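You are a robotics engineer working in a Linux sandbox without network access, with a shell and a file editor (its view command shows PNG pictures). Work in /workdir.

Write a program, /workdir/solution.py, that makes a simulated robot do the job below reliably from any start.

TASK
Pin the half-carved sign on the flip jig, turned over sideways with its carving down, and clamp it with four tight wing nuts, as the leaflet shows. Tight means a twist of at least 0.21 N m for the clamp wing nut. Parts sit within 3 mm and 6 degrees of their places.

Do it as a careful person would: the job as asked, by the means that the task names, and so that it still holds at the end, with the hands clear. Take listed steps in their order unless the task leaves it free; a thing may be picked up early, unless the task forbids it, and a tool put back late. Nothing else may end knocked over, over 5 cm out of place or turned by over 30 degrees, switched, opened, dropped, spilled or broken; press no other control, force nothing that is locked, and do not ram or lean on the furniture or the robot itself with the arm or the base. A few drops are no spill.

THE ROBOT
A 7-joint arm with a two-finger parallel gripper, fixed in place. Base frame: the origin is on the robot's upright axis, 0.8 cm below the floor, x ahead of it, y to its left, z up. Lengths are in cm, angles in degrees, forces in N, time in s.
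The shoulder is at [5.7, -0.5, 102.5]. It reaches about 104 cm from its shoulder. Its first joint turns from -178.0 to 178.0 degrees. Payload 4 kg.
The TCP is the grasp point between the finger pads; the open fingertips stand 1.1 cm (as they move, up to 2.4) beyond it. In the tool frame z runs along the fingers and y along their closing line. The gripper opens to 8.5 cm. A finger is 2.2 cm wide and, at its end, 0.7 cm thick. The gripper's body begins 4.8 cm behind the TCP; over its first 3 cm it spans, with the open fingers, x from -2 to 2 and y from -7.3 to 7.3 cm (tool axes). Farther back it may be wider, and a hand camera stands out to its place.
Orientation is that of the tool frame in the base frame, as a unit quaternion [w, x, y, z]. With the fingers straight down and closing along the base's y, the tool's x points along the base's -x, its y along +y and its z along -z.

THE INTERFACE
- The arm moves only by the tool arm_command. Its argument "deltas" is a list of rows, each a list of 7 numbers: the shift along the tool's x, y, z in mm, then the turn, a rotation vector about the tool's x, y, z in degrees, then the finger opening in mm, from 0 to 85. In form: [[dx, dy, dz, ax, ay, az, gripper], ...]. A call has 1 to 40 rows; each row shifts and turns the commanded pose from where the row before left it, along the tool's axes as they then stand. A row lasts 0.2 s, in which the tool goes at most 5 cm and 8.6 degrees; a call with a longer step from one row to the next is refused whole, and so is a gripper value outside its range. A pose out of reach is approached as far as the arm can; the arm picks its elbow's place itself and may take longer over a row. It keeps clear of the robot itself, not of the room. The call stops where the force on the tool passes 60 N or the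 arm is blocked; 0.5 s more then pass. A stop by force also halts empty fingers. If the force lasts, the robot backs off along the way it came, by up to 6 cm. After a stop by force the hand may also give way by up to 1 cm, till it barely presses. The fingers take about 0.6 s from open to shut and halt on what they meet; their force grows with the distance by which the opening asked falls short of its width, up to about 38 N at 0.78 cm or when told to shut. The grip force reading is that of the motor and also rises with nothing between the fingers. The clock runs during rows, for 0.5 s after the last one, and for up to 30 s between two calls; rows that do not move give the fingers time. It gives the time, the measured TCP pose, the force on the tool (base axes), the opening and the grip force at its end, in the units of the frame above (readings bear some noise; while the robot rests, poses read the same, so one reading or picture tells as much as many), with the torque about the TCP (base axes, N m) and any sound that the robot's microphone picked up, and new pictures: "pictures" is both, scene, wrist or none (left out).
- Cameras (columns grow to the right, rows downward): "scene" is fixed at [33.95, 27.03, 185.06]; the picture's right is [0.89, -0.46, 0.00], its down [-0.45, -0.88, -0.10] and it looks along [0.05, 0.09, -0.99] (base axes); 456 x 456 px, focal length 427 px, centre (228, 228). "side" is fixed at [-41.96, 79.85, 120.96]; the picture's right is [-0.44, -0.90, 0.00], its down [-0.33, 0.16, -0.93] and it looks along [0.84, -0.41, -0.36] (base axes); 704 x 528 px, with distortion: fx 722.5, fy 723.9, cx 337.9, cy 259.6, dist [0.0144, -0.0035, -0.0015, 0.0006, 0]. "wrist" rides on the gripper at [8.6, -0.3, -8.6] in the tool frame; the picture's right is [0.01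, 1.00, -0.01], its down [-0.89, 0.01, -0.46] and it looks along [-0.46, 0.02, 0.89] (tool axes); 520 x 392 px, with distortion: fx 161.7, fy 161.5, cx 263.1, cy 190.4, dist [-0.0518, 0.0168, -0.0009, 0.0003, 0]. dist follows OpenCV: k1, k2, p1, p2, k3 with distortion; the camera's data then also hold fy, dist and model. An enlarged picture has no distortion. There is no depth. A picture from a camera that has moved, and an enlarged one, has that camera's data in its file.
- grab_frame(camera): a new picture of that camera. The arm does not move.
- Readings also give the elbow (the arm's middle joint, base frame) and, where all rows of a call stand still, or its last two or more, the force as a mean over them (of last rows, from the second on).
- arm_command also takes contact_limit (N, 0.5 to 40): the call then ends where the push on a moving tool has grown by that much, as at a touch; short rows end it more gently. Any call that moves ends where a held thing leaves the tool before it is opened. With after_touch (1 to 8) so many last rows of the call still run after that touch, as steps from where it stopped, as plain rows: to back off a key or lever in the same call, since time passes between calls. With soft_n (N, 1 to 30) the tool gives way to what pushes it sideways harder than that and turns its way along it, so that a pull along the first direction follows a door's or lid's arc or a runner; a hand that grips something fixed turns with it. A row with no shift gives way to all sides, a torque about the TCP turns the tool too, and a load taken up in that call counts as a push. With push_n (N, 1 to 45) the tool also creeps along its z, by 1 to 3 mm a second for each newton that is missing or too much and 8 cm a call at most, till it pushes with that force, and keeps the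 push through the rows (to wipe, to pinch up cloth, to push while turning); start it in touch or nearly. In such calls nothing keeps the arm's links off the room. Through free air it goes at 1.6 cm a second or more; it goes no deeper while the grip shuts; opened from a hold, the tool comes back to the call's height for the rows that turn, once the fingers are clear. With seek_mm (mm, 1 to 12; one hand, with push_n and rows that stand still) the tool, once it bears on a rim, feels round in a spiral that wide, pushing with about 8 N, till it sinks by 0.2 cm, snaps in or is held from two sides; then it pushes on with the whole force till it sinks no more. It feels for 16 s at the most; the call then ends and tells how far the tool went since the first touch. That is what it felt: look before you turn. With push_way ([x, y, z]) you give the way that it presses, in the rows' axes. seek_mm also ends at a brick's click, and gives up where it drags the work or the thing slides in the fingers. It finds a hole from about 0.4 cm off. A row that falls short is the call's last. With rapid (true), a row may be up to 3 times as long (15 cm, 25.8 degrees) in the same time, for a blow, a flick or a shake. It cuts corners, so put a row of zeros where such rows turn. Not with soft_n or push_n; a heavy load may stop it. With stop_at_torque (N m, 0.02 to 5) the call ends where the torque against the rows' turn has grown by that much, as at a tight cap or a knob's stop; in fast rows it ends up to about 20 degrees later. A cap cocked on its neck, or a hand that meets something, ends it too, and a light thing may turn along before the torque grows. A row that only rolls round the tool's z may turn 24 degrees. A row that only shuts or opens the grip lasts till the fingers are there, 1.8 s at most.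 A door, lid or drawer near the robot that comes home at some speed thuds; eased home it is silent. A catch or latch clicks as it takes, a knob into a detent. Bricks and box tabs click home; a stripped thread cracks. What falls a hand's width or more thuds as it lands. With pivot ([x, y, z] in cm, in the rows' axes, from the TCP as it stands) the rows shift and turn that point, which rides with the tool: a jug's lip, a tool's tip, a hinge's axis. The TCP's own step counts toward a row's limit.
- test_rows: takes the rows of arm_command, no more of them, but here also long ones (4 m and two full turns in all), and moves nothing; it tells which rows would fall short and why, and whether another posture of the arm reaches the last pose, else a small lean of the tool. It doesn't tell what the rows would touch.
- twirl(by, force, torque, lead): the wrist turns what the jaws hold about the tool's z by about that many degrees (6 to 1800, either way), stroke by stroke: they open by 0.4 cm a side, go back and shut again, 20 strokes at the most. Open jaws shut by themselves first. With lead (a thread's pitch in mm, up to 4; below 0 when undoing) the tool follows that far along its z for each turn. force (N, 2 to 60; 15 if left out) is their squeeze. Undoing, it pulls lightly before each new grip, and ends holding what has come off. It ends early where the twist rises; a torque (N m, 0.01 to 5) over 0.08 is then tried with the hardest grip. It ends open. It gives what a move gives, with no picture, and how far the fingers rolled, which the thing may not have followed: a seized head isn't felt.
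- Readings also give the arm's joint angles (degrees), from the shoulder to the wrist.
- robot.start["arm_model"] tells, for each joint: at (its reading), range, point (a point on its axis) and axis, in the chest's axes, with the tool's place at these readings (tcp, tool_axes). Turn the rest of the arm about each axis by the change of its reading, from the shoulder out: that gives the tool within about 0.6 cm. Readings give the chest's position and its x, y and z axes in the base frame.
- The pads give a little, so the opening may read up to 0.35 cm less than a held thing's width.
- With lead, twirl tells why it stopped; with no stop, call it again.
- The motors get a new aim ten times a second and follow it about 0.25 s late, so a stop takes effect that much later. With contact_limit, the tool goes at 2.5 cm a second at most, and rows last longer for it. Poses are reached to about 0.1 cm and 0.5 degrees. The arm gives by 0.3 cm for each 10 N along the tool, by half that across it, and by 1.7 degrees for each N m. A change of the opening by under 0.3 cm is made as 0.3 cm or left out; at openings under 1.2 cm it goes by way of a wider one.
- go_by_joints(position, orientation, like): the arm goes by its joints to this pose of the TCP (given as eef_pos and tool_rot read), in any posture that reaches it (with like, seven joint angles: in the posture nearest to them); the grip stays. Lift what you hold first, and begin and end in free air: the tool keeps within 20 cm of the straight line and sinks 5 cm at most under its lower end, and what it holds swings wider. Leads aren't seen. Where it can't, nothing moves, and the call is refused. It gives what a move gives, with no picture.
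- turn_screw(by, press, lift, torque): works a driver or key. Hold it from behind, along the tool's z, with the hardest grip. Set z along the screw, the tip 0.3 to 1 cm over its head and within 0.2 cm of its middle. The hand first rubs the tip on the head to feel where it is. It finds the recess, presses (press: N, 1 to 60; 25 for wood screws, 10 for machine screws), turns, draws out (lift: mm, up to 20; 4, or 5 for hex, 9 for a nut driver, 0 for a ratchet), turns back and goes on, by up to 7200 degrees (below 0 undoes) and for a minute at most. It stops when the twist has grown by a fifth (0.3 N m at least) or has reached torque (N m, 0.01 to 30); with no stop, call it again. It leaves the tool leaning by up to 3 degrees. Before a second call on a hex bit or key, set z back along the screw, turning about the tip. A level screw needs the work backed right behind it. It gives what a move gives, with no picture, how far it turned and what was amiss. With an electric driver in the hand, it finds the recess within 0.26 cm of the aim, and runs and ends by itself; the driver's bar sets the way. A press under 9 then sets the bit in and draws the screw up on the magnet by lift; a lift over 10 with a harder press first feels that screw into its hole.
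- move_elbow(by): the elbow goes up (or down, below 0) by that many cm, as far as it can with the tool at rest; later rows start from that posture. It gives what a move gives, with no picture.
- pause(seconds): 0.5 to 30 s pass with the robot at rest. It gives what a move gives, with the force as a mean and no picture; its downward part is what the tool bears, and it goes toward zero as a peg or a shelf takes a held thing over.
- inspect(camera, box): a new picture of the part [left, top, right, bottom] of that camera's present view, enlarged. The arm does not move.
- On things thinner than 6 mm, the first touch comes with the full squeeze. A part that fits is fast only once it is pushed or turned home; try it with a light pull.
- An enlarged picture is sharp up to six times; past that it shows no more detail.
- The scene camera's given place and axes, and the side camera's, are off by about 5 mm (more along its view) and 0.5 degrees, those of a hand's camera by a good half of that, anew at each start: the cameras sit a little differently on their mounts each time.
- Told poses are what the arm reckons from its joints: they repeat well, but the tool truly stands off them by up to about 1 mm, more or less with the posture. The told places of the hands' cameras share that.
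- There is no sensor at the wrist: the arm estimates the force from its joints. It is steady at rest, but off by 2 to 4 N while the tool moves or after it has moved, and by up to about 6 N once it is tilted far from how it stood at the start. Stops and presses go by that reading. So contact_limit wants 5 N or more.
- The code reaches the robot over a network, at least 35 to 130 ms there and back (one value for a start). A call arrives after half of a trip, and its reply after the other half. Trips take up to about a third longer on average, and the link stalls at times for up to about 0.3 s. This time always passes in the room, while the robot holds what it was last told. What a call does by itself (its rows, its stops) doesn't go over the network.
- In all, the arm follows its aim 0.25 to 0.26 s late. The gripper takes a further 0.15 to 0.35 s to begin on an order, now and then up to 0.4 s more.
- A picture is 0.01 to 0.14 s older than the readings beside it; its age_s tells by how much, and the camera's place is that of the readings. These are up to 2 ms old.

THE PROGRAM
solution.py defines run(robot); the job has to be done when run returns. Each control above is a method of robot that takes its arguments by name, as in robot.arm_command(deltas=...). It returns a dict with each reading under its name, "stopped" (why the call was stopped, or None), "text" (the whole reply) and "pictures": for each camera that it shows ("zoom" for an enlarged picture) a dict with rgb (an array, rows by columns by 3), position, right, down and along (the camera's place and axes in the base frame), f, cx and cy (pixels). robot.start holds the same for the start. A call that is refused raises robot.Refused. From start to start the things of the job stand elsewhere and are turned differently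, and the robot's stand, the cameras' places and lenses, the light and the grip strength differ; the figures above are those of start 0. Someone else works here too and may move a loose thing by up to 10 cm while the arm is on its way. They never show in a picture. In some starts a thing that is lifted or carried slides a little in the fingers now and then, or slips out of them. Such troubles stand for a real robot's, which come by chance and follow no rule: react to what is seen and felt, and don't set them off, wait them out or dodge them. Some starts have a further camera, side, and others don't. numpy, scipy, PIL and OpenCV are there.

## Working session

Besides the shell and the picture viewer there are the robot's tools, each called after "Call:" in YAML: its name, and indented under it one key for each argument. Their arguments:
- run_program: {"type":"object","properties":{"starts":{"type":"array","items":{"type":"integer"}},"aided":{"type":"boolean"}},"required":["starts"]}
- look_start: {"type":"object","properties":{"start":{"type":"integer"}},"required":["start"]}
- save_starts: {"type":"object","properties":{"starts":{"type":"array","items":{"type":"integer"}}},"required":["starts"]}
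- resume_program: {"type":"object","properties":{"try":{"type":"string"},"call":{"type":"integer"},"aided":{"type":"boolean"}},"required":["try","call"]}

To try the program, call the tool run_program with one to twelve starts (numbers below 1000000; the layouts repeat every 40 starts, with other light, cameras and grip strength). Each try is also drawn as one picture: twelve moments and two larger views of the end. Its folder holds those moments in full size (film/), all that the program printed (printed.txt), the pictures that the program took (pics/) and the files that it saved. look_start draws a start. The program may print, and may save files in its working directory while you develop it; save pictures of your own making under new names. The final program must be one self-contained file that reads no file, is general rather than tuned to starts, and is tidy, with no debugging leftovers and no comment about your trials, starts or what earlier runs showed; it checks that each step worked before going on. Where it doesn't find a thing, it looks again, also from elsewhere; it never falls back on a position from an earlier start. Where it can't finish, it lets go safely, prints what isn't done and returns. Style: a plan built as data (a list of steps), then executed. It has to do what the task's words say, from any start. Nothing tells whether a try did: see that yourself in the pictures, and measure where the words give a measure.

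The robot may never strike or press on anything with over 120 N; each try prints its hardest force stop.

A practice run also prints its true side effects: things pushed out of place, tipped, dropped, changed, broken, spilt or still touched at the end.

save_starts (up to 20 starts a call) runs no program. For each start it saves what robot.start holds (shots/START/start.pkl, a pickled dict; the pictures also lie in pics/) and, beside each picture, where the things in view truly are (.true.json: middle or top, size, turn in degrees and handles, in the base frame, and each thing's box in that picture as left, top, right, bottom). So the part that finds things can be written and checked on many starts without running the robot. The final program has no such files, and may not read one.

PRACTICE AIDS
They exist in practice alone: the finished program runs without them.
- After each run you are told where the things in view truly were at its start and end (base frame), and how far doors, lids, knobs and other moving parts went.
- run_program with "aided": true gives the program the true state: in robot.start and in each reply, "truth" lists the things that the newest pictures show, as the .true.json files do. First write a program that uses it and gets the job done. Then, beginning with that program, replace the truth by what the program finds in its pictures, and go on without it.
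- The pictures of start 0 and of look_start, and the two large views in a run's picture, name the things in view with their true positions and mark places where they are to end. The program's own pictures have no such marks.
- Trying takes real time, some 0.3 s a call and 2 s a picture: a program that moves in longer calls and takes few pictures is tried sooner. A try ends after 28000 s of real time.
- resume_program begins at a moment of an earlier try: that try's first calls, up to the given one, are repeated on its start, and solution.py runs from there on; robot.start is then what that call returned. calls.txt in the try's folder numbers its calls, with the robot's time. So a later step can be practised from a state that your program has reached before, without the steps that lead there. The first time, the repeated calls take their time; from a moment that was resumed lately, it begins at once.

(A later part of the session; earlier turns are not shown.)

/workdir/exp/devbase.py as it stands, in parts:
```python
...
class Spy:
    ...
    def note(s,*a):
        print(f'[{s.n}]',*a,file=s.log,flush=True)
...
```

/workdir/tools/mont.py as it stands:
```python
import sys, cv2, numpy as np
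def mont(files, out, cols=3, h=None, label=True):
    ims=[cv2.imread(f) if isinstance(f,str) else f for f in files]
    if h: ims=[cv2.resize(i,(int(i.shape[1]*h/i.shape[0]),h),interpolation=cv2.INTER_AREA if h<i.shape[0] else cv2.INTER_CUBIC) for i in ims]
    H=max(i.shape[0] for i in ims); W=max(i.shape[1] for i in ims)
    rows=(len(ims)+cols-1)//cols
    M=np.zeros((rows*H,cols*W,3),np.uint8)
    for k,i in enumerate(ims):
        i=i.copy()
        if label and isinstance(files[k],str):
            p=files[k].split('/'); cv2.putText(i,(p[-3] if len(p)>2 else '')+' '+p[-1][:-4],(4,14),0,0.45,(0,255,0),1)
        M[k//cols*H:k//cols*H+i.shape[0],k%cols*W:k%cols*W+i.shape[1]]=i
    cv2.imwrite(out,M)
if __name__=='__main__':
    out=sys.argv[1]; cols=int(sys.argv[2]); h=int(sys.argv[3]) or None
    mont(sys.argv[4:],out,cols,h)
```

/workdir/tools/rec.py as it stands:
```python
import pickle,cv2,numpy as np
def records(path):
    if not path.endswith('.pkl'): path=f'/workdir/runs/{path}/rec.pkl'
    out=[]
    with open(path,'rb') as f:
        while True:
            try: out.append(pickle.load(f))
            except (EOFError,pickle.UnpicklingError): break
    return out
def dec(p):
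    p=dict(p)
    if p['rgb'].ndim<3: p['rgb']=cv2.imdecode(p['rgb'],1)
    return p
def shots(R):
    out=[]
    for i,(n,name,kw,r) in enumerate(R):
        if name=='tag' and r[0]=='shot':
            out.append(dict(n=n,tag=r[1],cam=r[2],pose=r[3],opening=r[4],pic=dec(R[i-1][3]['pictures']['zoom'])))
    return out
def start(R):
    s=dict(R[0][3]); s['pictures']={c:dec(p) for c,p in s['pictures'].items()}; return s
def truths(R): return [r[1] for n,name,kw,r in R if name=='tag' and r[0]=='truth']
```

```bash
cd /workdir && cat src/60_parts.py exp/devbase.py exp/t_pin.py
```

```text
# ---------------------------------------------------------------- handling small parts

Hold = namedtuple("Hold", "closing point depth spare width penalty")
Hold.__doc__ = """A way to hold a part: the closing line, the point between the pads, how far the fingertips
pass that point, how much of that depth can be spared, the width, and how much worse than the best it is."""

GRIP_WIDTHS = {PIN: (0.3, 0.9), CLAMP: (1.6, 7.0), NUT: (0.8, 3.2), SIGN: (0.6, 1.5)}


def cheapest(options, price):
    """The best of the options, which are (known cost, item) pairs, as such a pair.
    price(item) gives an item's further cost and its final form, or None if it won't do."""
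    best = np.inf, None
    for cost, item in sorted(options, key=lambda option: option[0]):
        if cost >= best[0]:
            break
        priced = price(item)
        if priced and cost + priced[0] < best[0]:
            best = cost + priced[0], priced[1]
    return best


def hand_at(pose, opening):
    return Thing(hand_shape(round(opening, 1)), pose)


def effort(bench, pose, opening, need, wish, but=None):
    """How awkward and cramped a pose is for the arm; None if it has less clearance than it needs."""
    posture = bench.arm.posture(pose)
    if posture is None:
        return None
    room = bench.clearance(hand_at(pose, opening), but, wish)
    return posture[1] + 3 * (wish - room) / wish if room >= need else None


def go(bench, goal):
    """Go to a pose over the things on the bench, and round the leaflet."""
    arm, height = bench.arm, bench.safe_height

    def free(a, b):
        steps = int(max(norm(b[:3, 3] - a[:3, 3]) / 2, norm(turn_vector(a, b)) / 15)) + 2
        return all(bench.clearance(hand_at(between(a, b, k / steps), arm.opening)) > 1 for k in range(1, steps))

    if not bench.held and arm.miss(goal) < 12 and arm.can_slide_to(goal) and free(arm.pose, goal):
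        return arm.move(goal)
    arm.rise(height)
    above = arm.raised(goal, height)
    if not free(arm.pose, above):
        for pose in (arm.pose, above):
            line = (pose[:3, 3] - arm.shoulder) * (1, 1, 0)
            arm.swing_to(shift(-max(norm(line) - 55, 0) * unit(line) + 3 * Z) @ pose)
    arm.travel(goal, height)


def view_from(bench, point, sides, margin, out=0.0, but=None):
    """A close picture of a point by the hand camera, from about one of these sides."""
    arm = bench.arm

    def price(option):
        side, up = option
        pose = arm.leaned(hand_down(point + up * Z + out * toward(side), side), point, 0.5)
        cost = effort(bench, pose, arm.asked_opening, 1.0, 1.5)
        return cost is not None and (cost + norm(turn_vector(arm.pose, pose)) / 180, pose)

    _, pose = cheapest([(abs(off) / 15 + up / 4, (side + off, up))
                        for side, off, up in product(sides, (0, 25, -25, 50, -50, 90, -90), (7.5, 11, 15))], price)
    if pose is None:
        raise Trouble("there is no room for a close look")
    go(bench, pose)
    return arm.look(arm.wrist, point, margin, bench.things(but))


def toe_known(clamp, views):
    """The clamp with its long toe where the views show it; None if they don't tell."""
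    points, tangents = CLAMP.points, CLAMP.tangents
    steps = (points[:, 2] < CLAMP_STEP - 0.02) & (np.abs(tangents[:, 1]) < 0.5)
    ways = [fit(clamp.at(clamp.pose @ turn(Z, yaw)), views, slack(0.1, 0.1, 1, 1), 0.08) for yaw in (0, 180)]
    first, second = (rate(way, views, steps) for way in ways)
    return ways[int(second > first)] if abs(first - second) > 0.1 else None


def examine(bench, part):
    """Measure a loose part in close pictures from two sides."""
    bench.arm.grip(max(bench.arm.asked_opening, 7.0 if part.shape is CLAMP else 4.0))
    lengthwise = heading(part.pose[:3, 1])
    views = [view_from(bench, part.middle, (side, side + 180), part.radius + 1, out, part)
             for side, out in ((lengthwise + 90, 4), (lengthwise, 0))]
    found = fit_around(part, views, slack(0.5, 0.5, 4, 6), 0.6)
    if not plain(found) and part.shape is not PIN:
        found = best_of(filter(None, [found, bench.recognise(views[::-1], part.middle, [part.shape], 2)]))
    if min(rate(found, [view]) for view in views) < SURE[part.shape] - 0.12 or found.score < SURE[part.shape]:
        raise Trouble("a part is not where it was seen")
    if part.shape is CLAMP:
        found = toe_known(found, views) or toe_known(found, [
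            view_from(bench, found.middle, [heading(found.middle - views[0].eye)], part.radius, 6, part), *views])
        if not found:
            raise Trouble("the pictures don't show which toe of a clamp is the long one")
    bench.loose[bench.loose.index(part)] = found
    return found


def holds(part):
    """The ways in which a loose part can be held."""
    x, y, z = part.pose[:3, :3].T
    size, hinge = part.scale, unit(np.cross(z, Z))
    level_lines = [toward(angle) for angle in range(0, 180, 15)]
    if part.shape is PIN and part.tilt < 30:
        return [Hold(line, part.to_base(2.9 * Z), 1.35 * size, 0.8, 0.6 * size, 0) for line in level_lines]
    if part.shape is PIN:
        return [Hold(hinge, part.to_base(2.9 * Z), 0.6, 1.0, 0.6 * size, 0)]
    if part.shape is CLAMP:
        return [Hold(x, part.to_base(1.2 * Z), 0.85, 0.8, 2 * CLAMP_HALF_WIDTH * size, 0),
                Hold(y, part.to_base(1.6 * Z), 1.0, 0.8, 2 * CLAMP_HALF_LENGTH * size, 4),
                Hold(z, part.to_base(1.0 * Z), 0.8, 1.0, CLAMP_HEIGHT * size, 8)]
    if part.tilt < 12:
        return [Hold(x, part.to_base(0.95 * Z), 0.7, 0.3, 2 * NUT_WING * size, 0),
                Hold(y, part.to_base(0.95 * Z), 0.45, 0.1, 1.3 * size, 4)]
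    return [Hold(line, part.to_base(0.45 * Z), 0.8, 0.7, 2 * NUT_WING * size, 12 * abs(line @ z))
            for line in (hinge, *level_lines)]


def plan_grasp(bench, part):
    """The cost of the best grasp of a loose part, and its tool pose and opening."""
    def pose_for(hold, side, lean):
        across = side * hold.closing
        along = apply(turn(across, lean), unit(across * across[2] - Z))
        return frame(np.column_stack([np.cross(across, along), across, along]),
                     hold.point + (hold.depth - fingertip(hold.width)) * along)

    def price(option):
        hold, pose, gap = option
        opening = min(hold.width + gap, 8.5)
        if bench.arm.posture(pose) is None:
            return None
        for lift in np.linspace(0, hold.spare, 5):
            lifted = shift(lift * Z) @ pose
            if bench.clearance(hand_at(lifted, hold.width), part, 0.2) < 0.12:
                continue
            cost = effort(bench, lifted, opening, 0.12, 0.3, part)
            if cost is not None and all(bench.clearance(hand_at(lifted @ shift(-back * Z), opening)) > 0.1
                                        for back in (0.7, 1.5, 3)):
                return cost + lift / hold.spare, (lifted, opening)
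        return None

    options = []
    for hold, side, lean, gap in product(holds(part), (1, -1), range(-60, 61, 5), (1.3, 0.7)):
        if abs(hold.closing[2]) < 0.75:
            pose = pose_for(hold, side, lean)
            askew = angle_between(pose[:3, 2], -part.pose[:3, 2])
            options.append((hold.penalty + askew / 10 + min(askew, 5) / 3 + 1.3 - gap, (hold, pose, gap)))
    return cheapest(options, price)


def check_grip(bench, shape):
    least, most = GRIP_WIDTHS[shape]
    if not least < bench.arm.opening / bench.scale < most:
        bench.held = None
        raise Trouble("the hand doesn't hold the part")


def pick(bench, part):
    """Take up a loose part."""
    arm = bench.arm
    part = examine(bench, part)
    _, grasp = plan_grasp(bench, part)
    if grasp is None:
        raise Trouble("there is no room to grasp a part")
    pose, opening = grasp
    arm.grip(opening)
    go(bench, pose @ shift(-3.5 * Z))
    if rate(fit(part, [view := arm.look(arm.wrist, part.corners, 0.5, bench.things(part))], slack(0.1, 0.05), 0.15),
            [view]) < 0.3:
        raise Trouble("a part is no longer where it was measured")
    for back in (0.8, 0):
        if arm.feel(pose @ shift(-back * Z)) and arm.miss(pose) > 0.3:
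            raise Trouble("the fingers met something on their way to a part")
    arm.grip(0)
    check_grip(bench, part.shape)
    held = part.at(inv(arm.pose) @ part.pose)
    bench.held = held.at(shift(-held.middle[1] * Y) @ held.pose)
    bench.loose.remove(part)
    arm.step(arm.raised(arm.pose, arm.pose[2, 3] + 2.5), stride=0.6)
    check_grip(bench, part.shape)


def lay_down(bench):
    """Set the held part down on a free place of the clamp board, as nearly upright as it can be."""
    arm, held, board = bench.arm, bench.held, bench.board
    others = [part.middle for part in bench.loose] + [bench.jig.origin]
    options = []
    for x, y in product(range(-6, 7, 3), range(-9, 10, 3)):
        spot = board.to_base((x, y, 0))
        cost = (max(0, 8 - min(norm(spot - other) for other in others)) + max(0, norm(spot - arm.shoulder) - 70)
                + max(abs(x), abs(y) - 3) / 4)
        options.append((cost, spot))
    spots = sorted(options, key=lambda option: option[0])[:8]

    def price(option):
        spot, attitude = option
        part = held.at(attitude @ held.pose)
        pose = shift([*(spot - part.middle)[:2], spot[2] - part.corners[:, 2].min()]) @ attitude
        drop = max(0, spot[2] + 0.1 - hand_at(pose, arm.opening).corners[:, 2].min())
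        pose = shift(drop * Z) @ pose
        cost = effort(bench, shift(0.4 * Z) @ pose, arm.opening + 1.2, 0.4, 0.5) if drop < 0.6 else None
        if cost is None or bench.clearance(held.at(shift(0.8 * Z) @ pose @ held.pose)) < 0.7:
            return None
        return cost + 3 * drop, pose

    attitudes = [(abs(lean), hand_down(np.zeros(3), side) @ turn(Y, lean))
                 for side, lean in product(range(0, 360, 20), range(-65, 66, 5))]
    wanted = 90 if held.shape is PIN else 0
    _, pose = cheapest([(cost + abs(held.at(attitude @ held.pose).tilt - wanted) / 5 + lean / 30, (spot, attitude))
                        for (cost, spot), (lean, attitude) in product(spots, attitudes)], price)
    if pose is None:
        raise Trouble("there is no room to lay a part down")
    go(bench, shift(2 * Z) @ pose)
    check_grip(bench, held.shape)
    arm.feel(shift(-0.05 * Z) @ pose, stride=0.25)
    bench.loose.append(held.at(arm.pose @ held.pose))
    let_go(bench)


def let_go(bench, gap=1.2):
    arm = bench.arm
    arm.grip(arm.opening + gap)
    bench.held = None
    arm.step(arm.drawn_in(arm.pose @ shift(-3.5 * Z)), stride=1.0)


def fetch(bench, shape, seats):
    """Take up a part so that it can be brought to one of these poses, regrasping it if need be.
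    Give the tool pose that brings it there."""
    arm = bench.arm

    def price(seat):
        pose = seat @ inv(bench.held.pose)
        leaned = arm.leaned(pose, seat[:3, 3])
        lean = angle_between(pose[:3, 2], leaned[:3, 2])
        cost = effort(bench, leaned, arm.opening + 1.2, 0.1, 0.2) if lean < 6.5 else None
        return cost is not None and (cost + lean, leaned)

    for _ in range(5):
        parts = [part for part in bench.loose if part.shape is shape] or bench.search("a part", bench.find_loose, shape)
        costs = [plan_grasp(bench, part)[0] for part in parts]
        if min(costs) == np.inf:
            parts = [other for other in bench.loose if any(norm(other.middle - part.middle) < 7 for part in parts)]
            costs = [plan_grasp(bench, part)[0] for part in parts]
        pick(bench, parts[np.argmin(costs)])
        if bench.held.shape is shape and 180 - bench.held.tilt < {PIN: 60, CLAMP: 30, NUT: 3.5}[shape]:
            _, pose = cheapest([(0, seat) for seat in seats], price)
            if pose is not None:
                return pose
        lay_down(bench)
    raise Trouble("a part could not be got into a good grip")


def look_at_held(bench, room=None):
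    """Measure how the held part lies in the fingers."""
    arm, held = bench.arm, bench.held
    check_grip(bench, held.shape)
    part = held.at(arm.pose @ held.pose)
    view = arm.look(arm.wrist, part.corners, 0.6)
    found = fit(part, [view], slack(0.03, 0.03, 0.5, 1) if room is None else room, 0.15)
    if found.score < SURE[held.shape]:
        free = slack((0.4, 0.05), 0.4, (2, 10), 3, axes=arm.pose)
        slid = [arm.pose @ shift((x, 0, z)) @ turn(Y, angle, held.middle) @ held.pose
                for x, z, angle in product((0, -0.4, 0.4), (0, -0.3, 0.4), (0, -15, 15))]
        found = best_of([found] + [fit(held.at(pose), [view], free, 0.25) for pose in slid])
        if found.score < SURE[held.shape] - 0.15:
            raise Trouble("the part doesn't lie in the fingers as it should")
    bench.held = found.at(inv(arm.pose) @ found.pose)
    bench.held.score = found.score


def look_at_jig(bench, point):
    """The jig as the hand camera shows it round a point."""
    arm = bench.arm
    held = [bench.held.at(arm.pose @ bench.held.pose)] if bench.held else []
    view = arm.look(arm.wrist, point + 2 * arm.pose[:3, 0], 7, bench.things(bench.jig) + held)
    jig = fit_around(bench.jig, [view], slack(0.2, 0.06, 0.03, 0.1), 0.3)
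    if jig.score < SURE[JIG] - 0.15:
        raise Trouble("the jig is not where it was")
    return jig


def line_up(bench, mouth, yaw=None, heights=(1.0, 0.5, 0.25)):
    """Bring the held part by sight to just over a point of the jig. Give the tool pose with the part there."""
    arm = bench.arm
    look_at_held(bench)
    jig = look_at_jig(bench, bench.jig.to_base(mouth))
    part = arm.pose @ bench.held.pose
    attitude = swing(part[:3, 2], Z) @ part if yaw is None else jig.pose @ turn(Z, yaw)
    pose = frame(attitude[:3, :3], jig.to_base(mouth)) @ inv(bench.held.pose)
    pose = arm.leaned(pose, jig.to_base(mouth))
    for height in heights:
        arm.step(shift(height * Z) @ pose, stride=0.5, turning=3)
        pose = shift(jig.to_base(mouth) - apply(arm.pose, bench.held.origin)) @ arm.pose
    return pose


import time, pickle, os, sys
np.set_printoptions(precision=3, suppress=True, linewidth=200)
class Spy:
    def __init__(s,robot):
        s.r=robot; s.start=robot.start; s.Refused=robot.Refused; s.n=0; s.t0=time.time(); s.truth=robot.start.get('truth'); s.log=open('log.txt','w'); s.last=robot.start
        s.rec=open('rec.pkl','wb'); s.save('start',{},robot.start)
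    def save(s,name,kw,r):
        if isinstance(r,dict):
            r=dict(r); r['pictures']={c:{**p,'rgb':cv2.imencode('.jpg',p['rgb'],[cv2.IMWRITE_JPEG_QUALITY,97,cv2.IMWRITE_JPEG_SAMPLING_FACTOR,cv2.IMWRITE_JPEG_SAMPLING_FACTOR_444])[1]} for c,p in r.get('pictures',{}).items()}
        pickle.dump((s.n,name,kw,r),s.rec); s.rec.flush()
    def note(s,*a):
        print(f'[{s.n}]',*a,file=s.log,flush=True)
    def tag(s,*a): s.save('tag',{},a)
    def __getattr__(s,name):
        def call(**kw):
            s.n+=1
            try: r=getattr(s.r,name)(**kw)
            except s.Refused as e:
                s.note('REFUSED',name,e); s.save(name,kw,str(e)); raise
            if r.get('truth'): s.truth=r['truth']
            s.save(name,kw,r)
            if 'eef_pos' in r:
                s.last=r
                o={k:v for k,v in kw.items() if k not in('deltas','position','orientation','like')}
                x={k:v for k,v in r.items() if k not in('text','truth','pictures','chest position','chest axes','elbow','tool_rot','stopped','clock','eef_pos','ft_force','ft_torque','width','finger_force','joint angles','mean force') and not k.startswith(('joints allow','stopped'))}
                s.note('   .',name[:3],len(kw.get('deltas',())),o or '',f"t={r['clock']}/{time.time()-s.t0:.0f}",r['eef_pos'],'F',r['ft_force'],'M',r['ft_torque'],'w',r['width'],'q',[round(q) for q in r['joint angles']],(r['stopped'] or '')[:70],x or '')
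            return r
        return call
    def alltruth(s):
        out=[]
        for c in s.start['pictures']:
            for th in s.grab_frame(camera=c)['truth']:
                if not any(o['name']==th['name'] and o['centre']==th['centre'] for o in out): out.append(th)
        return out
NAMES={JIG:'flip jig',SIGN:'half-carved sign',BOARD:'clamp board',CLAMP:'toe clamp',NUT:'clamp wing nut',PIN:'dowel pin',LEAFLET:'leaflet'}
def versus(t,T):
    c=[x for x in T or () if x['name']==NAMES.get(t.shape)]
    s=f"{NAMES.get(t.shape,'?').split()[-1]} sc={t.score:.2f} tilt={t.tilt:.1f}"
    if c:
        x=min(c,key=lambda x:norm(t.middle-x['centre'])); s+=f"/{x['tilt']} ERR {(t.middle-x['centre']).round(2)} {wrap(heading(t.pose[:3,0])-x['yaw']):.0f}"
    else: s+=f" m={t.middle.round(2)} yaw={heading(t.pose[:3,0]):.1f}"
    return s
def run(robot):
    r=Spy(robot); a=Arm(r); b=Bench(a)
    survey(b)
    for hole in HOLES:
        mouth=(*hole,0)
        pose=fetch(b,PIN,[b.jig.place(mouth)@turn(Z,y) for y in range(0,360,15)])
        r.note('# held',b.held.origin,b.held.tilt)
        go(b,shift(2*Z)@pose)
        pose=line_up(b,mouth)
        r.note('# held',b.held.origin,b.held.tilt,b.held.score,'miss',pose[:3,3]-a.pose[:3,3])
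        free=b.held.origin[2]-fingertip(a.opening)
        t=a.feel(shift(-(free-.2)*Z)@pose,6,.12)
        r.note('# touched',t,'depth',pose[2,3]-a.pose[2,3],'of',free,a.force)
        let_go(b)
        pin=Thing(PIN,b.jig.place((*hole,-1.5)),b.scale)
        v=a.look(a.wrist,pin.corners,1,b.things())
        pin=best_of(fit(pin.at(shift(z*Z)@pin.pose),[v],slack(.03,.5,1),.25) for z in (-1,-.5,0,.5))
        r.note('# pin',b.jig.to_own(pin.origin),versus(pin,r.truth))
        b.fitted[hole]=pin
        a.grip(0); top=pin.to_base(PIN_LENGTH*Z)
        p=frame(a.pose[:3,:3],top+Z*fingertip(0)); a.move(shift(Z*.8)@p); t=a.feel(shift(-Z)@p,20,.12)
        r.note('# pushed',t,a.pose[2,3]-p[2,3],a.force); a.step(shift(4*Z)@a.pose); a.grip(3)
        v=a.look(a.wrist,pin.corners,1,b.things(pin))
        pin=best_of(fit(pin.at(shift(z*Z)@pin.pose),[v],slack(.03,.5,1),.25) for z in (-1,-.5,0,.5))
        r.note('# pin',b.jig.to_own(pin.origin),versus(pin,r.truth))
```

```bash
cd /workdir && ls runs | tail -30; grep '#' runs/010_start7/log.txt; tail -8 runs/010_start1/log.txt; cat tools/lab.py tools/ed.py build.py
```

```text
002_start0
004_start0
005_start1
006_start1
007_start0
007_start9
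008_start10
008_start16
008_start4
008_start44
008_start47
008_start52
008_start7
008_start9
009_start13
009_start44
009_start50
009_start7
010_start1
010_start7
[66] # held [ 0.018 -0.014  3.904] 179.55099837737387
[74] # held [-0.036  0.028  3.875] 179.2681189765175 0.6522979202076641 miss [ 0.039 -0.045 -0.22 ]
[75] # touched True depth 0.05953989449186281 of 1.4319766337418258 [0.  0.7 2.3]
[78] # pin [-0.035  6.61  -0.608] pin sc=0.69 tilt=0.7/1 ERR [ 0.03  0.06 -0.32] 120
[81] # pushed False -0.022761892459570277 [-0.1  0.4 14.4]
[84] # pin [ 0.024  6.596 -0.41 ] pin sc=0.83 tilt=2.5/2 ERR [0.05 0.07 0.16] 121
[98] # held [ 0.03  -0.014  3.896] 179.48405361309983
[106] # held [-0.023  0.026  3.857] 179.63500418738423 0.5940168794950511 miss [-0.066  0.027 -0.23 ]
[107] # touched True depth 0.09972839697874747 of 1.4131807368186884 [-0.5  0.3  1.3]
[110] # pin [ 0.059 -6.595 -0.622] pin sc=0.62 tilt=0.8/1 ERR [ 0.04  0.09 -0.34] 149
[113] # pushed False -0.038995718713678684 [-0.3  1.7 18.1]
[116] # pin [ 0.07  -6.588 -0.655] pin sc=0.73 tilt=1.4/3 ERR [ 0.04  0.01 -0.07] 149
[10]    . arm 12  t=19.2/15 [37.09, 40.86, 90.1] F [0.1, -0.2, 0.2] M [0.03, 0.01, 0.02] w 4.99 q [66, 36, 22, 86, -15, 61, -71]  
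[12]    . arm 12  t=22.4/18 [39.97, 39.64, 89.16] F [-1.0, -0.2, 0.9] M [0.0, -0.21, -0.19] w 4.99 q [50, 37, 1, 84, 0, 60, 0]  
[15]    . arm 1  t=23.5/20 [39.98, 39.65, 90.17] F [-0.3, -0.5, 0.2] M [0.18, -0.04, -0.24] w 5.05 q [50, 36, 1, 83, 0, 61, 0]  
[16]    . arm 12  t=26.5/22 [35.74, 30.14, 90.19] F [1.0, 1.6, -0.6] M [-0.09, 0.18, -0.2] w 4.99 q [30, 26, -20, 103, 11, 52, 74]  
[18]    . arm 4  t=29.2/25 [35.7, 30.17, 100.43] F [-0.2, -0.7, -0.3] M [0.21, -0.12, -0.18] w 4.99 q [28, 19, -23, 92, 8, 69, 76]  
[19]    . arm 26  t=35.2/29 [27.57, -8.68, 101.92] F [0.4, 1.4, -0.3] M [-0.16, 0.16, -0.15] w 4.99 q [-64, 69, -140, 118, 42, 118, 176]  {'out of reach, approached as far as the arm can': 'row 19 (row 19: joint 6, 7 at its end (1 is at the shoulder); short by 1.8 cm and 6.0 degrees)'}
[20]    . arm 8  t=36.1/30 [27.56, -8.68, 101.92] F [0.2, 1.3, -0.3] M [-0.15, 0.13, -0.15] w 4.99 q [-64, 69, -140, 118, 42, 118, 175]  {'out of reach, approached as far as the arm can': 'row 1 (row 1: joint 6, 7 at its end (1 is at the shoulder); short by 2.1 cm and 7.0 degrees)'}
[21]    . arm 8  t=36.9/30 [27.56, -8.68, 101.92] F [0.3, 1.3, -0.3] M [-0.13, 0.14, -0.16] w 4.99 q [-64, 69, -140, 118, 42, 118, 175]  {'out of reach, approached as far as the arm can': 'row 1 (row 1: joint 6, 7 at its end (1 is at the shoulder); short by 2.1 cm and 7.0 degrees)'}
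import sys,os,time; sys.path[:0]=['/workdir','/workdir/tools']
import glob
exec(''.join(open(f).read() for f in sorted(glob.glob('/workdir/src/*.py'))))
from rec import records,dec,shots,start as rstart,truths
from mont import mont
np.set_printoptions(precision=3, suppress=True, linewidth=200)
class Fake:
    def __init__(s,st): s.start=st
class Lab:
    def __init__(s,name):
        s.R=records(name); s.S=shots(s.R); s.arm=Arm(Fake(rstart(s.R))); T=truths(s.R); s.T=T[0] if T else None
        for sh in s.S:
            sh['view']=View(getattr(s.arm,sh['cam']),sh['pic'],[Thing((hand_shape if sh['cam']=='scene' else fingers_shape)(round(sh['opening'],1)),sh['pose'])]); sh['view'].rgb=sh['pic']['rgb']
    def g(s,n): return [t for t in s.T if t['name']==n]
    def views(s,tag,cam=None): return [sh['view'] for sh in s.S if sh['tag']==tag and cam in (None,sh['cam'])]
    @property
    def scale(s): return s.g('flip jig')[0]['size'][1]/28
    def jig(s):
        J=s.g('flip jig')[0]; return Thing(JIG,standing([*J['centre'][:2],J['foot_top_z'][0]+JIG_HEIGHT*s.scale],J['yaw']),s.scale)
def draw(view,things,k=2,col=(0,255,0),crop=None):
    im=cv2.resize(view.rgb[:,:,::-1],None,fx=k,fy=k,interpolation=cv2.INTER_CUBIC)
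    for t in things:
        ch=view.visible(t)
        for p in view.project(t.edges(ch)[0]): cv2.circle(im,tuple(np.round(((p+.5)*k-.5)*16).astype(int)),14,col,-1,cv2.LINE_AA,4)
    if crop:
        c=((view.project(things[0].middle)+.5)*k).astype(int); im=cv2.getRectSubPix(im,(crop,crop),tuple(map(float,c)))
    return im
def desc(t): return f"o={t.origin} yaw={heading(t.pose[:3,0]):.1f} tilt={t.tilt:.1f} s={t.scale:.3f} sc={t.score:.2f}"
def fixd(c): return f"{c.fix[:3,3]} {Rotation.from_matrix(c.fix[:3,:3]).as_rotvec(degrees=True)}"
def calib(L):
    j=L.jig(); V=L.views('jigw'); w=L.arm.wrist
    P=L.views('pads')[0]; sh=[s for s in L.S if s['tag']=='pads'][0]; P.screens=[]
    pads=Thing(pads_shape(6.025),sh['pose']); res=[]
    for a,b in product((-.4,0,.4),repeat=2):
        w.fix=shift((a,b,0)); adjust([(pads,P)],{w:w.doubt},.25); res.append((rate(pads,[P]),w.fix))
    w.fix=max(res,key=lambda r:r[0])[1]
    for k in range(3): adjust([(j,v) for v in V]+[(pads,P)],{j:slack(1,1,0.1,2,.0001),w:w.doubt},.4 if k<2 else .2)
    W=L.views('jig'); js=best_of([fit(j.at(shift((a,b,0))@j.pose),W,slack(1,1,1,2),.6) for a,b in product((-1,0,1),repeat=2)])
    L.arm.scene.fix=inv(W[0].told)@j.pose@inv(js.pose)@W[0].told
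    L.J=j; return j
def guess(L,t):
    sh={'toe clamp':CLAMP,'clamp wing nut':NUT,'dowel pin':PIN}[t['name']]
    th=Thing(sh,standing(np.zeros(3),t['yaw']),L.scale); th.pose=shift(t['centre']-th.middle)@th.pose; return th
_d=open('/workdir/exp/devbase.py').read(); exec(_d[_d.index('NAMES='):])
class Replay:
    """moves are replayed in order; inspects take the nearest recorded box before the next move"""
    class Refused(Exception): pass
    def __init__(s,name):
        s.R=[r for r in records(name)]; s.T=(truths(s.R) or [None])[0]; s.R=[r for r in s.R if r[1] not in('tag','grab_frame')]; s.start=rstart(s.R); s.i=1; s.n=0
    def inspect(s,camera,box):
        j=s.i; c=[]
        while j<len(s.R) and s.R[j][1] in('inspect','test_rows'):
            if s.R[j][2].get('camera')==camera: c.append(s.R[j])
            j+=1
        r=min(c,key=lambda r:np.abs(np.array(r[2]['box'])-box).sum()); s.n=r[0]
        return {'pictures':{'zoom':dec(r[3]['pictures']['zoom'])}}
    def __getattr__(s,name):
        def call(**kw):
            while s.R[s.i][1]!=name: s.i+=1
            r=s.R[s.i]; s.i+=1; s.n=r[0]
            if isinstance(r[3],str): raise s.Refused(r[3])
            return r[3]
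        return call
_vi=View.__init__
def _vinit(s,c,p,*a): _vi(s,c,p,*a); s.rgb=p['rgb']
View.__init__=_vinit
def sub(p,*pairs):
    p='/workdir/'+p; s=open(p).read()
    for a,b in zip(pairs[::2],pairs[1::2]):
        assert s.count(a)==1,(s.count(a),a); s=s.replace(a,b)
    open(p,'w').write(s)
def between(p,a,b,new):
    p='/workdir/'+p; s=open(p).read(); assert s.count(a)==1,(s.count(a),a); i=s.index(a); j=s.index(b,i+len(a)) if b else len(s)
    open(p,'w').write(s[:i]+new+s[j:])
import glob,sys
src=''.join(open(f).read() for f in sorted(glob.glob('/workdir/src/*.py')))
open('/workdir/core.py','w').write(src)
extra=''.join(open(f).read()+'\n' for f in sys.argv[1:])
open('/workdir/solution.py','w').write(src.rstrip('\n')+'\n'+('\n\n'+extra if extra else ''))
```

View /workdir/start0/pics/000_scene.png

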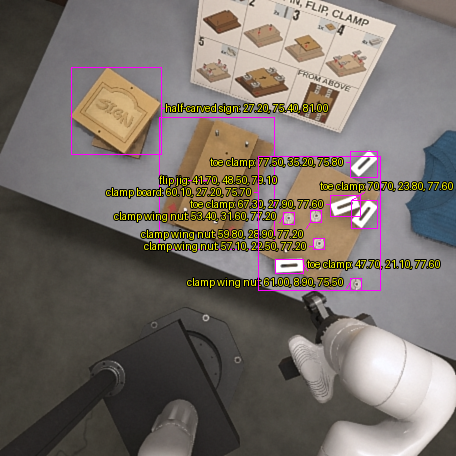

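View /workdir/start0/pics/000_side.png

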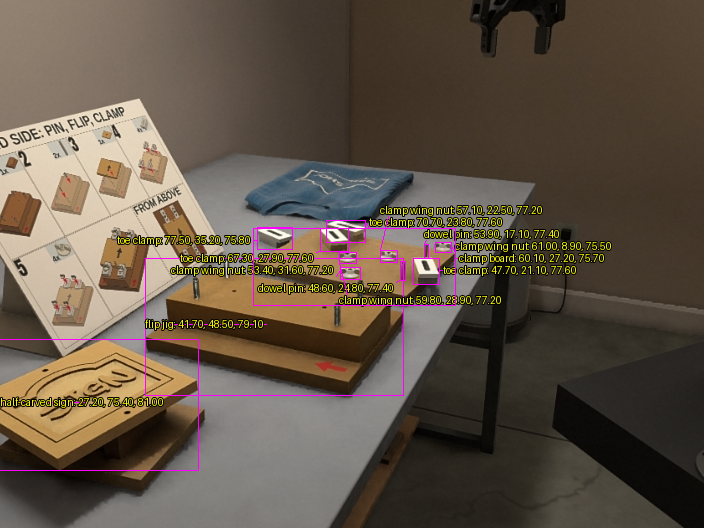

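```bash
cd /workdir && sed -n '/^\[60\]/,/^\[85\]/p' runs/010_start7/log.txt; ls runs/010_start7 runs/010_start7/pics | head -80; cat tools/rec.py tools/mont.py
```

```text
[60]    . arm 2  t=61.4/67 [57.02, 1.34, 83.48] F [-1.0, 1.2, 0.3] M [-0.31, -0.22, 0.1] w 1.79 q [-26, 51, -50, 89, 43, 61, -5]  
[61]    . arm 5  t=63.0/68 [57.09, 1.29, 81.33] F [-1.4, 0.4, 1.4] M [-0.11, -0.28, 0.05] w 1.79 q [-22, 50, -41, 90, 38, 55, -31]  
[63]    . arm 7 {'contact_limit': 7} t=65.1/70 [56.96, 1.27, 78.75] F [-1.2, -0.2, 0.9] M [-0.08, -0.12, 0.14] w 1.79 q [-22, 52, -40, 91, 40, 52, -33]  
[64]    . arm 3 {'contact_limit': 7} t=66.3/71 [57.03, 1.31, 77.94] F [-1.9, 0.7, 1.2] M [-0.22, -0.33, 0.24] w 1.79 q [-21, 53, -40, 91, 40, 51, -33]  
[65]    . arm 2  t=67.7/72 [57.02, 1.31, 77.93] F [-2.0, 0.6, 1.2] M [-0.21, -0.34, 0.24] w 0.55 q [-21, 53, -40, 91, 40, 51, -33]  
[66]    . arm 5  t=69.2/74 [57.09, 1.28, 80.49] F [0.2, 1.2, -1.7] M [-0.32, 0.01, -0.1] w 0.55 q [-22, 50, -41, 90, 38, 54, -32]  
[66] # held [ 0.018 -0.014  3.904] 179.55099837737387
[67]    . arm 4  t=70.6/75 [57.1, 1.28, 89.98] F [-0.3, -0.6, -0.2] M [0.05, -0.25, -0.03] w 0.55 q [-24, 43, -46, 84, 32, 66, -27]  
[68]    . arm 11  t=73.4/78 [54.74, 32.64, 89.77] F [-0.8, 1.0, 0.6] M [-0.11, -0.21, -0.05] w 0.55 q [13, 53, -48, 66, 38, 76, -28]  
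[69]    . arm 2  t=74.4/79 [54.79, 32.76, 84.68] F [-1.0, 0.8, 1.1] M [-0.2, -0.18, 0.04] w 0.55 q [13, 56, -46, 70, 40, 70, -30]  
[72]    . arm 3  t=76.0/82 [54.61, 32.82, 83.66] F [-0.5, -0.7, 0.7] M [0.19, -0.16, 0.04] w 0.55 q [13, 57, -46, 70, 41, 69, -31]  
[73]    . arm 2  t=77.0/83 [54.81, 32.58, 83.14] F [-1.5, 1.3, 1.7] M [-0.2, -0.41, 0.19] w 0.55 q [13, 57, -46, 71, 41, 68, -31]  
[74]    . arm 1  t=77.8/84 [54.67, 32.75, 82.84] F [0.1, 0.3, 1.4] M [-0.14, -0.19, 0.1] w 0.55 q [13, 58, -46, 71, 41, 68, -31]  
[74] # held [-0.036  0.028  3.875] 179.2681189765175 0.6522979202076641 miss [ 0.039 -0.045 -0.22 ]
[75]    . arm 13 {'contact_limit': 6} t=79.8/86 [54.68, 32.73, 82.56] F [0.0, 0.7, 2.3] M [-0.12, -0.11, 0.01] w 0.55 q [13, 58, -46, 71, 41, 67, -31] stopped in row 7: the force on the tool changed by as much as was aske 
[75] # touched True depth 0.05953989449186281 of 1.4319766337418258 [0.  0.7 2.3]
[76]    . arm 2  t=81.2/87 [54.68, 32.73, 82.56] F [-0.3, 0.6, 2.1] M [-0.13, -0.11, 0.01] w 1.79 q [13, 58, -46, 71, 41, 67, -31]  
[77]    . arm 4  t=82.7/88 [54.65, 32.74, 86.1] F [-0.9, 0.7, 0.6] M [-0.11, -0.2, 0.01] w 1.79 q [13, 55, -46, 69, 39, 71, -30]  
[78] # pin [-0.035  6.61  -0.608] pin sc=0.69 tilt=0.7/1 ERR [ 0.03  0.06 -0.32] 120
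[79]    . arm 2  t=84.3/90 [54.65, 32.75, 86.09] F [-0.9, 0.6, 0.6] M [-0.11, -0.2, 0.01] w 0.0 q [13, 55, -46, 69, 39, 71, -30]  
[80]    . arm 1  t=85.1/91 [54.72, 32.83, 85.1] F [-1.7, 0.9, 1.1] M [-0.23, -0.28, 0.09] w 0.0 q [13, 56, -46, 70, 40, 70, -30]  
[81]    . arm 15 {'contact_limit': 20} t=88.7/95 [54.95, 32.95, 84.36] F [-0.1, 0.4, 14.4] M [0.0, 0.04, -0.01] w 0.0 q [14, 56, -45, 70, 40, 68, -30]  
[81] # pushed False -0.022761892459570277 [-0.1  0.4 14.4]
[82]    . arm 2  t=89.7/96 [54.79, 32.74, 87.54] F [-0.6, -0.7, -1.2] M [0.04, -0.13, -0.06] w 0.0 q [13, 54, -47, 68, 39, 73, -29]  
[83]    . arm 2  t=91.3/97 [54.79, 32.75, 87.54] F [-0.6, -0.7, -1.2] M [0.04, -0.13, -0.06] w 3.0 q [13, 54, -47, 68, 39, 73, -29]  
[84] # pin [ 0.024  6.596 -0.41 ] pin sc=0.83 tilt=2.5/2 ERR [0.05 0.07 0.16] 121
[85]    . arm 2  t=93.0/99 [54.79, 32.75, 87.53] F [-0.6, -0.7, -1.2] M [0.04, -0.15, -0.06] w 4.02 q [13, 54, -47, 68, 39, 73, -29]  
runs/010_start7:
calls.txt
film
film.png
log.txt
pics
printed.txt
rec.pkl
solution.py

runs/010_start7/pics:
000_scene.json
000_scene.png
000_side.json
000_side.png
000_wrist.json
000_wrist.png
004_zoom.json
004_zoom.png
005_zoom.json
005_zoom.png
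006_zoom.json
006_zoom.png
010_zoom.json
010_zoom.png
011_zoom.json
011_zoom.png
013_zoom.json
013_zoom.png
017_zoom.json
017_zoom.png
018_zoom.json
018_zoom.png
023_zoom.json
023_zoom.png
027_zoom.json
027_zoom.png
028_zoom.json
028_zoom.png
030_zoom.json
030_zoom.png
032_zoom.json
032_zoom.png
033_zoom.json
033_zoom.png
035_zoom.json
035_zoom.png
036_zoom.json
036_zoom.png
037_zoom.json
037_zoom.png
039_zoom.json
039_zoom.png
040_zoom.json
040_zoom.png
041_zoom.json
041_zoom.png
042_zoom.json
042_zoom.png
043_zoom.json
043_zoom.png
044_zoom.json
044_zoom.png
045_zoom.json
045_zoom.png
046_zoom.json
046_zoom.png
047_zoom.json
047_zoom.png
048_zoom.json
048_zoom.png
049_zoom.json
049_zoom.png
050_zoom.json
050_zoom.png
052_zoom.json
052_zoom.png
053_zoom.json
053_zoom.png
054_zoom.json
import pickle,cv2,numpy as np
def records(path):
    if not path.endswith('.pkl'): path=f'/workdir/runs/{path}/rec.pkl'
    out=[]
    with open(path,'rb') as f:
        while True:
            try: out.append(pickle.load(f))
            except (EOFError,pickle.UnpicklingError): break
    return out
def dec(p):
    p=dict(p)
    if p['rgb'].ndim<3: p['rgb']=cv2.imdecode(p['rgb'],1)
    return p
def shots(R):
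    out=[]
    for i,(n,name,kw,r) in enumerate(R):
        if name=='tag' and r[0]=='shot':
            out.append(dict(n=n,tag=r[1],cam=r[2],pose=r[3],opening=r[4],pic=dec(R[i-1][3]['pictures']['zoom'])))
    return out
def start(R):
    s=dict(R[0][3]); s['pictures']={c:dec(p) for c,p in s['pictures'].items()}; return s
def truths(R): return [r[1] for n,name,kw,r in R if name=='tag' and r[0]=='truth']
import sys, cv2, numpy as np
def mont(files, out, cols=3, h=None, label=True):
    ims=[cv2.imread(f) if isinstance(f,str) else f for f in files]
    if h: ims=[cv2.resize(i,(int(i.shape[1]*h/i.shape[0]),h),interpolation=cv2.INTER_AREA if h<i.shape[0] else cv2.INTER_CUBIC) for i in ims]
    H=max(i.shape[0] for i in ims); W=max(i.shape[1] for i in ims)
    rows=(len(ims)+cols-1)//cols
    M=np.zeros((rows*H,cols*W,3),np.uint8)
    for k,i in enumerate(ims):
        i=i.copy()
        if label and isinstance(files[k],str):
            p=files[k].split('/'); cv2.putText(i,(p[-3] if len(p)>2 else '')+' '+p[-1][:-4],(4,14),0,0.45,(0,255,0),1)
        M[k//cols*H:k//cols*H+i.shape[0],k%cols*W:k%cols*W+i.shape[1]]=i
    cv2.imwrite(out,M)
if __name__=='__main__':
    out=sys.argv[1]; cols=int(sys.argv[2]); h=int(sys.argv[3]) or None
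    mont(sys.argv[4:],out,cols,h)
```

```bash
cd /workdir && sed -n 70,78p runs/010_start7/calls.txt; cat > exp/t_push.py <<'E'
def run(robot):
    r=Spy(robot)
    z0=robot.start['eef_pos'][2]
    r.note('#',robot.start['eef_pos'], list(robot.start.keys()))
    for n in (4,8,12,16,20,25,30,36,42):
        x=r.arm_command(deltas=[[0]*7]*8,push_n=n)
        r.note('#',n,x['eef_pos'],x['ft_force'],x['text'][:300].replace('\n',' | '))
    x=r.arm_command(deltas=[[0]*6+[20]]*4+[[0,0,-10,0,0,0,20]]*4,pictures='both')
    r.note('#',[t for t in x['truth'] if t['name'] in('dowel pin','flip jig')])
E
python3 build.py exp/devbase.py exp/t_push.py
```

```text
70 74.5 s inspect
71 74.6 s inspect
72 76.0 s arm_command
73 77.0 s arm_command
74 77.8 s arm_command
75 79.8 s arm_command
76 81.2 s arm_command
77 82.7 s arm_command
78 82.8 s inspect
```

Call:
resume_program:
  try: "010_start7"
  call: 74
  aided: true

```text
start 7: the program ran to its end; ended at 100 s after 10 calls; force stops 0; side effects: none; picture: runs/011_start7/film.png
truly, at the start (base frame, cm): flip jig middle [50.3, 28.3, 77.4], turned -46.0 degrees; half-carved sign middle [46.6, 56.6, 79.7], turned -55.0 degrees; dowel pin middle [57.0, 1.3, 75.8], turned 165.0 degrees; dowel pin middle [61.2, -6.0, 75.8], turned 125.0 degrees; toe clamp middle [69.3, 10.1, 75.9], turned -33.0 degrees; toe clamp middle [71.1, 1.2, 75.9], turned -109.0 degrees; toe clamp middle [84.3, 5.2, 74.3], turned 20.0 degrees; toe clamp middle [76.6, 5.0, 75.9], turned 78.0 degrees; clamp wing nut middle [58.5, -10.3, 74.0], turned -112.0 degrees; clamp wing nut middle [53.4, 4.2, 75.6], turned -127.0 degrees; clamp wing nut middle [68.7, -8.7, 74.7], turned 71.0 degrees; clamp wing nut middle [80.5, -7.8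, 74.0], turned 65.0 degrees; clamp board middle [67.7, 2.6, 74.2], turned -60.0 degrees
truly, at the end (base frame, cm): flip jig middle [50.3, 28.3, 77.4], turned -46.0 degrees; half-carved sign middle [46.6, 56.6, 79.7], turned -55.0 degrees; dowel pin middle [54.7, 32.7, 79.3], turned -166.0 degrees; dowel pin middle [61.2, -6.0, 75.8], turned 125.0 degrees; toe clamp middle [69.3, 10.1, 75.9], turned -33.0 degrees; toe clamp middle [71.1, 1.2, 75.9], turned -109.0 degrees; toe clamp middle [84.3, 5.2, 74.3], turned 20.0 degrees; toe clamp middle [76.6, 5.0, 75.9], turned 78.0 degrees; clamp wing nut middle [58.5, -10.3, 74.0], turned -112.0 degrees; clamp wing nut middle [53.4, 4.2, 75.6], turned -127.0 degrees; clamp wing nut middle [68.7, -8.7, 74.7], turned 71.0 degrees; clamp wing nut middle [80.5, -7.8, 74.0], turned 65.0 degrees; batten board middle [46.7, 55.2, 76.3], turned -82.0 degrees; leaflet middle [82.4, 44.0, 86.7], turned -63.0 degrees; clamp board middle [67.7, 2.6, 74.2], turned -60.0 degrees
```

```bash
cd /workdir && cut -c1-420 runs/011_start7/log.txt
```

```text
[0] # [54.65, 32.74, 82.83] ['stopped', 'text', 'clock', 'eef_pos', 'tool_rot', 'ft_force', 'ft_torque', 'width', 'finger_force', 'joint angles', 'elbow', "joints allow a turn about the tool's z of", 'chest position', 'chest axes', 'truth', 'pictures', 'arm_model']
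[1]    . arm 8 {'push_n': 4} t=80.0/2 [54.68, 32.75, 82.57] F [-0.8, -0.1, 4.6] M [-0.23, -0.24, 0.11] w 0.55 q [13, 58, -46, 71, 41, 67, -31]  
[1] # 4 [54.68, 32.75, 82.57] [-0.8, -0.1, 4.6] clock: 80.0 | eef_pos: [54.68, 32.75, 82.57] | tool_rot: [0.003, 0.968, 0.25, 0.001] | ft_force: [-0.8, -0.1, 4.6] | mean force: [-0.52, 0.07, 2.91] | ft_torque: [-0.23, -0.24, 0.11] | width: 0.55 | finger_force: 37.0 | joint angles: [13.2, 57.8, -45.6, 71.1, 41.3, 67.4, -31.4] | elbow: [40.61, 7.39, 125.29] | joints a
[2]    . arm 8 {'push_n': 8} t=82.2/5 [54.68, 32.75, 82.57] F [-1.6, -0.7, 7.8] M [-0.26, -0.22, 0.1] w 0.55 q [13, 58, -46, 71, 41, 67, -31]  
[2] # 8 [54.68, 32.75, 82.57] [-1.6, -0.7, 7.8] clock: 82.2 | eef_pos: [54.68, 32.75, 82.57] | tool_rot: [0.003, 0.968, 0.251, 0.002] | ft_force: [-1.6, -0.7, 7.8] | mean force: [-1.55, -0.68, 7.54] | ft_torque: [-0.26, -0.22, 0.1] | width: 0.55 | finger_force: 36.7 | joint angles: [13.2, 57.7, -45.5, 71.1, 41.3, 67.4, -31.4] | elbow: [40.61, 7.39, 125.29] | joints 
[3]    . arm 8 {'push_n': 12} t=84.4/8 [54.72, 32.75, 82.49] F [-1.2, -1.8, 11.7] M [-0.24, -0.02, 0.16] w 0.55 q [13, 58, -45, 71, 41, 67, -32]  
[3] # 12 [54.72, 32.75, 82.49] [-1.2, -1.8, 11.7] clock: 84.4 | eef_pos: [54.72, 32.75, 82.49] | tool_rot: [0.004, 0.968, 0.25, 0.002] | ft_force: [-1.2, -1.8, 11.7] | mean force: [-1.51, -1.65, 11.24] | ft_torque: [-0.24, -0.02, 0.16] | width: 0.55 | finger_force: 36.6 | joint angles: [13.3, 57.8, -45.4, 71.1, 41.4, 67.2, -31.5] | elbow: [40.61, 7.39, 125.29] | joint
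[4]    . arm 8 {'push_n': 16} t=86.6/10 [54.68, 32.73, 82.3] F [-2.3, -1.5, 14.8] M [-0.22, 0.01, 0.11] w 0.55 q [13, 58, -45, 71, 42, 67, -32]  
[4] # 16 [54.68, 32.73, 82.3] [-2.3, -1.5, 14.8] clock: 86.6 | eef_pos: [54.68, 32.73, 82.3] | tool_rot: [0.004, 0.968, 0.251, 0.004] | ft_force: [-2.3, -1.5, 14.8] | mean force: [-2.45, -1.44, 14.33] | ft_torque: [-0.22, 0.01, 0.11] | width: 0.55 | finger_force: 36.5 | joint angles: [13.2, 57.8, -45.3, 71.4, 41.5, 66.7, -31.6] | elbow: [40.61, 7.39, 125.29] | joints
[5]    . arm 8 {'push_n': 20} t=88.8/13 [54.71, 32.73, 82.11] F [-2.7, -2.9, 18.6] M [-0.16, 0.14, 0.15] w 0.55 q [13, 58, -45, 72, 42, 66, -32]  
[5] # 20 [54.71, 32.73, 82.11] [-2.7, -2.9, 18.6] clock: 88.8 | eef_pos: [54.71, 32.73, 82.11] | tool_rot: [0.004, 0.968, 0.251, 0.004] | ft_force: [-2.7, -2.9, 18.6] | mean force: [-3.51, -2.71, 18.63] | ft_torque: [-0.16, 0.14, 0.15] | width: 0.55 | finger_force: 36.6 | joint angles: [13.3, 58.0, -45.1, 71.5, 41.5, 66.5, -31.6] | elbow: [40.6, 7.4, 125.2] | joints a
[6]    . arm 8 {'push_n': 25} t=90.9/16 [54.71, 32.75, 82.05] F [-4.5, -4.5, 24.3] M [-0.14, 0.12, 0.21] w 0.55 q [13, 58, -45, 72, 42, 66, -32]  
[6] # 25 [54.71, 32.75, 82.05] [-4.5, -4.5, 24.3] clock: 90.9 | eef_pos: [54.71, 32.75, 82.05] | tool_rot: [0.004, 0.968, 0.25, 0.004] | ft_force: [-4.5, -4.5, 24.3] | mean force: [-4.43, -4.45, 23.76] | ft_torque: [-0.14, 0.12, 0.21] | width: 0.55 | finger_force: 37.0 | joint angles: [13.4, 58.0, -45.0, 71.6, 41.5, 66.4, -31.6] | elbow: [40.59, 7.49, 125.19] | joints
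[7]    . arm 8 {'push_n': 30} t=93.1/19 [54.71, 32.73, 81.45] F [-5.7, -4.1, 27.3] M [-0.32, 0.2, 0.14] w 0.55 q [14, 58, -45, 72, 42, 66, -32]  
[7] # 30 [54.71, 32.73, 81.45] [-5.7, -4.1, 27.3] clock: 93.1 | eef_pos: [54.71, 32.73, 81.45] | tool_rot: [0.004, 0.968, 0.251, 0.004] | ft_force: [-5.7, -4.1, 27.3] | mean force: [-5.79, -4.97, 27.13] | ft_torque: [-0.32, 0.2, 0.14] | width: 0.55 | finger_force: 36.4 | joint angles: [13.5, 58.4, -44.6, 71.8, 41.7, 65.7, -31.8] | elbow: [40.79, 7.61, 124.91] | joints
[8]    . arm 8 {'push_n': 36} t=95.4/22 [54.75, 32.75, 81.33] F [-8.2, -6.0, 35.9] M [-0.32, 0.19, 0.14] w 0.55 q [14, 58, -44, 72, 42, 65, -32]  
[8] # 36 [54.75, 32.75, 81.33] [-8.2, -6.0, 35.9] clock: 95.4 | eef_pos: [54.75, 32.75, 81.33] | tool_rot: [0.004, 0.968, 0.251, 0.006] | ft_force: [-8.2, -6.0, 35.9] | mean force: [-8.12, -5.91, 34.65] | ft_torque: [-0.32, 0.19, 0.14] | width: 0.55 | finger_force: 36.7 | joint angles: [13.5, 58.4, -44.5, 72.1, 41.8, 65.2, -31.9] | elbow: [40.79, 7.61, 124.91] | joint
[9]    . arm 8 {'push_n': 42} t=97.6/25 [54.81, 32.76, 81.14] F [-9.6, -7.7, 42.6] M [-0.12, -0.06, 0.22] w 0.55 q [14, 59, -44, 72, 42, 65, -32]  
[9] # 42 [54.81, 32.76, 81.14] [-9.6, -7.7, 42.6] clock: 97.6 | eef_pos: [54.81, 32.76, 81.14] | tool_rot: [0.002, 0.968, 0.25, 0.005] | ft_force: [-9.6, -7.7, 42.6] | mean force: [-9.42, -7.42, 40.45] | ft_torque: [-0.12, -0.06, 0.22] | width: 0.55 | finger_force: 36.5 | joint angles: [13.5, 58.6, -44.4, 71.9, 41.7, 65.1, -31.8] | elbow: [40.89, 7.6, 124.8] | joints 
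[10]    . arm 8 {'pictures': 'both'} t=100.2/28 [54.66, 32.72, 82.55] F [-0.3, 0.3, -0.6] M [0.12, -0.17, 0.04] w 1.99 q [14, 57, -44, 71, 40, 67, -31]  
[10] # [{'name': 'flip jig', 'centre': [50.3, 28.3, 77.4], 'size': [18.8, 26.4, 7.9], 'yaw': -46.0, 'tilt': 0, 'foot_top_z': [73.4, 81.3]}, {'name': 'dowel pin', 'centre': [54.7, 32.7, 79.3], 'size': [0.6, 0.6, 3.8], 'yaw': -166.0, 'tilt': 1, 'foot_top_z': [77.4, 81.1]}, {'name': 'dowel pin', 'centre': [61.2, -6.0, 75.8], 'size': [0.6, 0.6, 3.8], 'yaw': 125.0, 'tilt': 0, 'foot_top_z': [73.9, 77.7]}]
```

```bash
cd /workdir && ls runs/ | head; ls runs/001_start0/pics 2>/dev/null | head -30; ls *.png /tmp/*.png | head -50
```

```text
002_start0
004_start0
005_start1
006_start1
007_start0
007_start9
008_start10
008_start16
008_start4
008_start44ls: cannot access '*.png': No such file or directory
ls: cannot access '/tmp/*.png': No such file or directory
```

```bash
cd /workdir && ls; ls runs/002_start0/pics | grep png; ls v 2>/dev/null | head -80
```

```text
build.py
core.py
exp
pics
runs
shots
solution.py
src
start0
tools
view
000_scene.png
000_side.png
000_wrist.png
001_zoom.png
002_zoom.png
003_zoom.png
004_zoom.png
005_zoom.png
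006_zoom.png
007_zoom.png
008_zoom.png
009_zoom.png
010_zoom.png
011_zoom.png
012_zoom.png
013_zoom.png
```

```bash
cd /workdir && ls view pics | head -100; python3 tools/mont.py view/m.png 5 180 runs/002_start0/pics/0{01,02,03,04,05,06,07,08,09,10}_zoom.png
```

```text
pics:

view:
a.png
b.png
```

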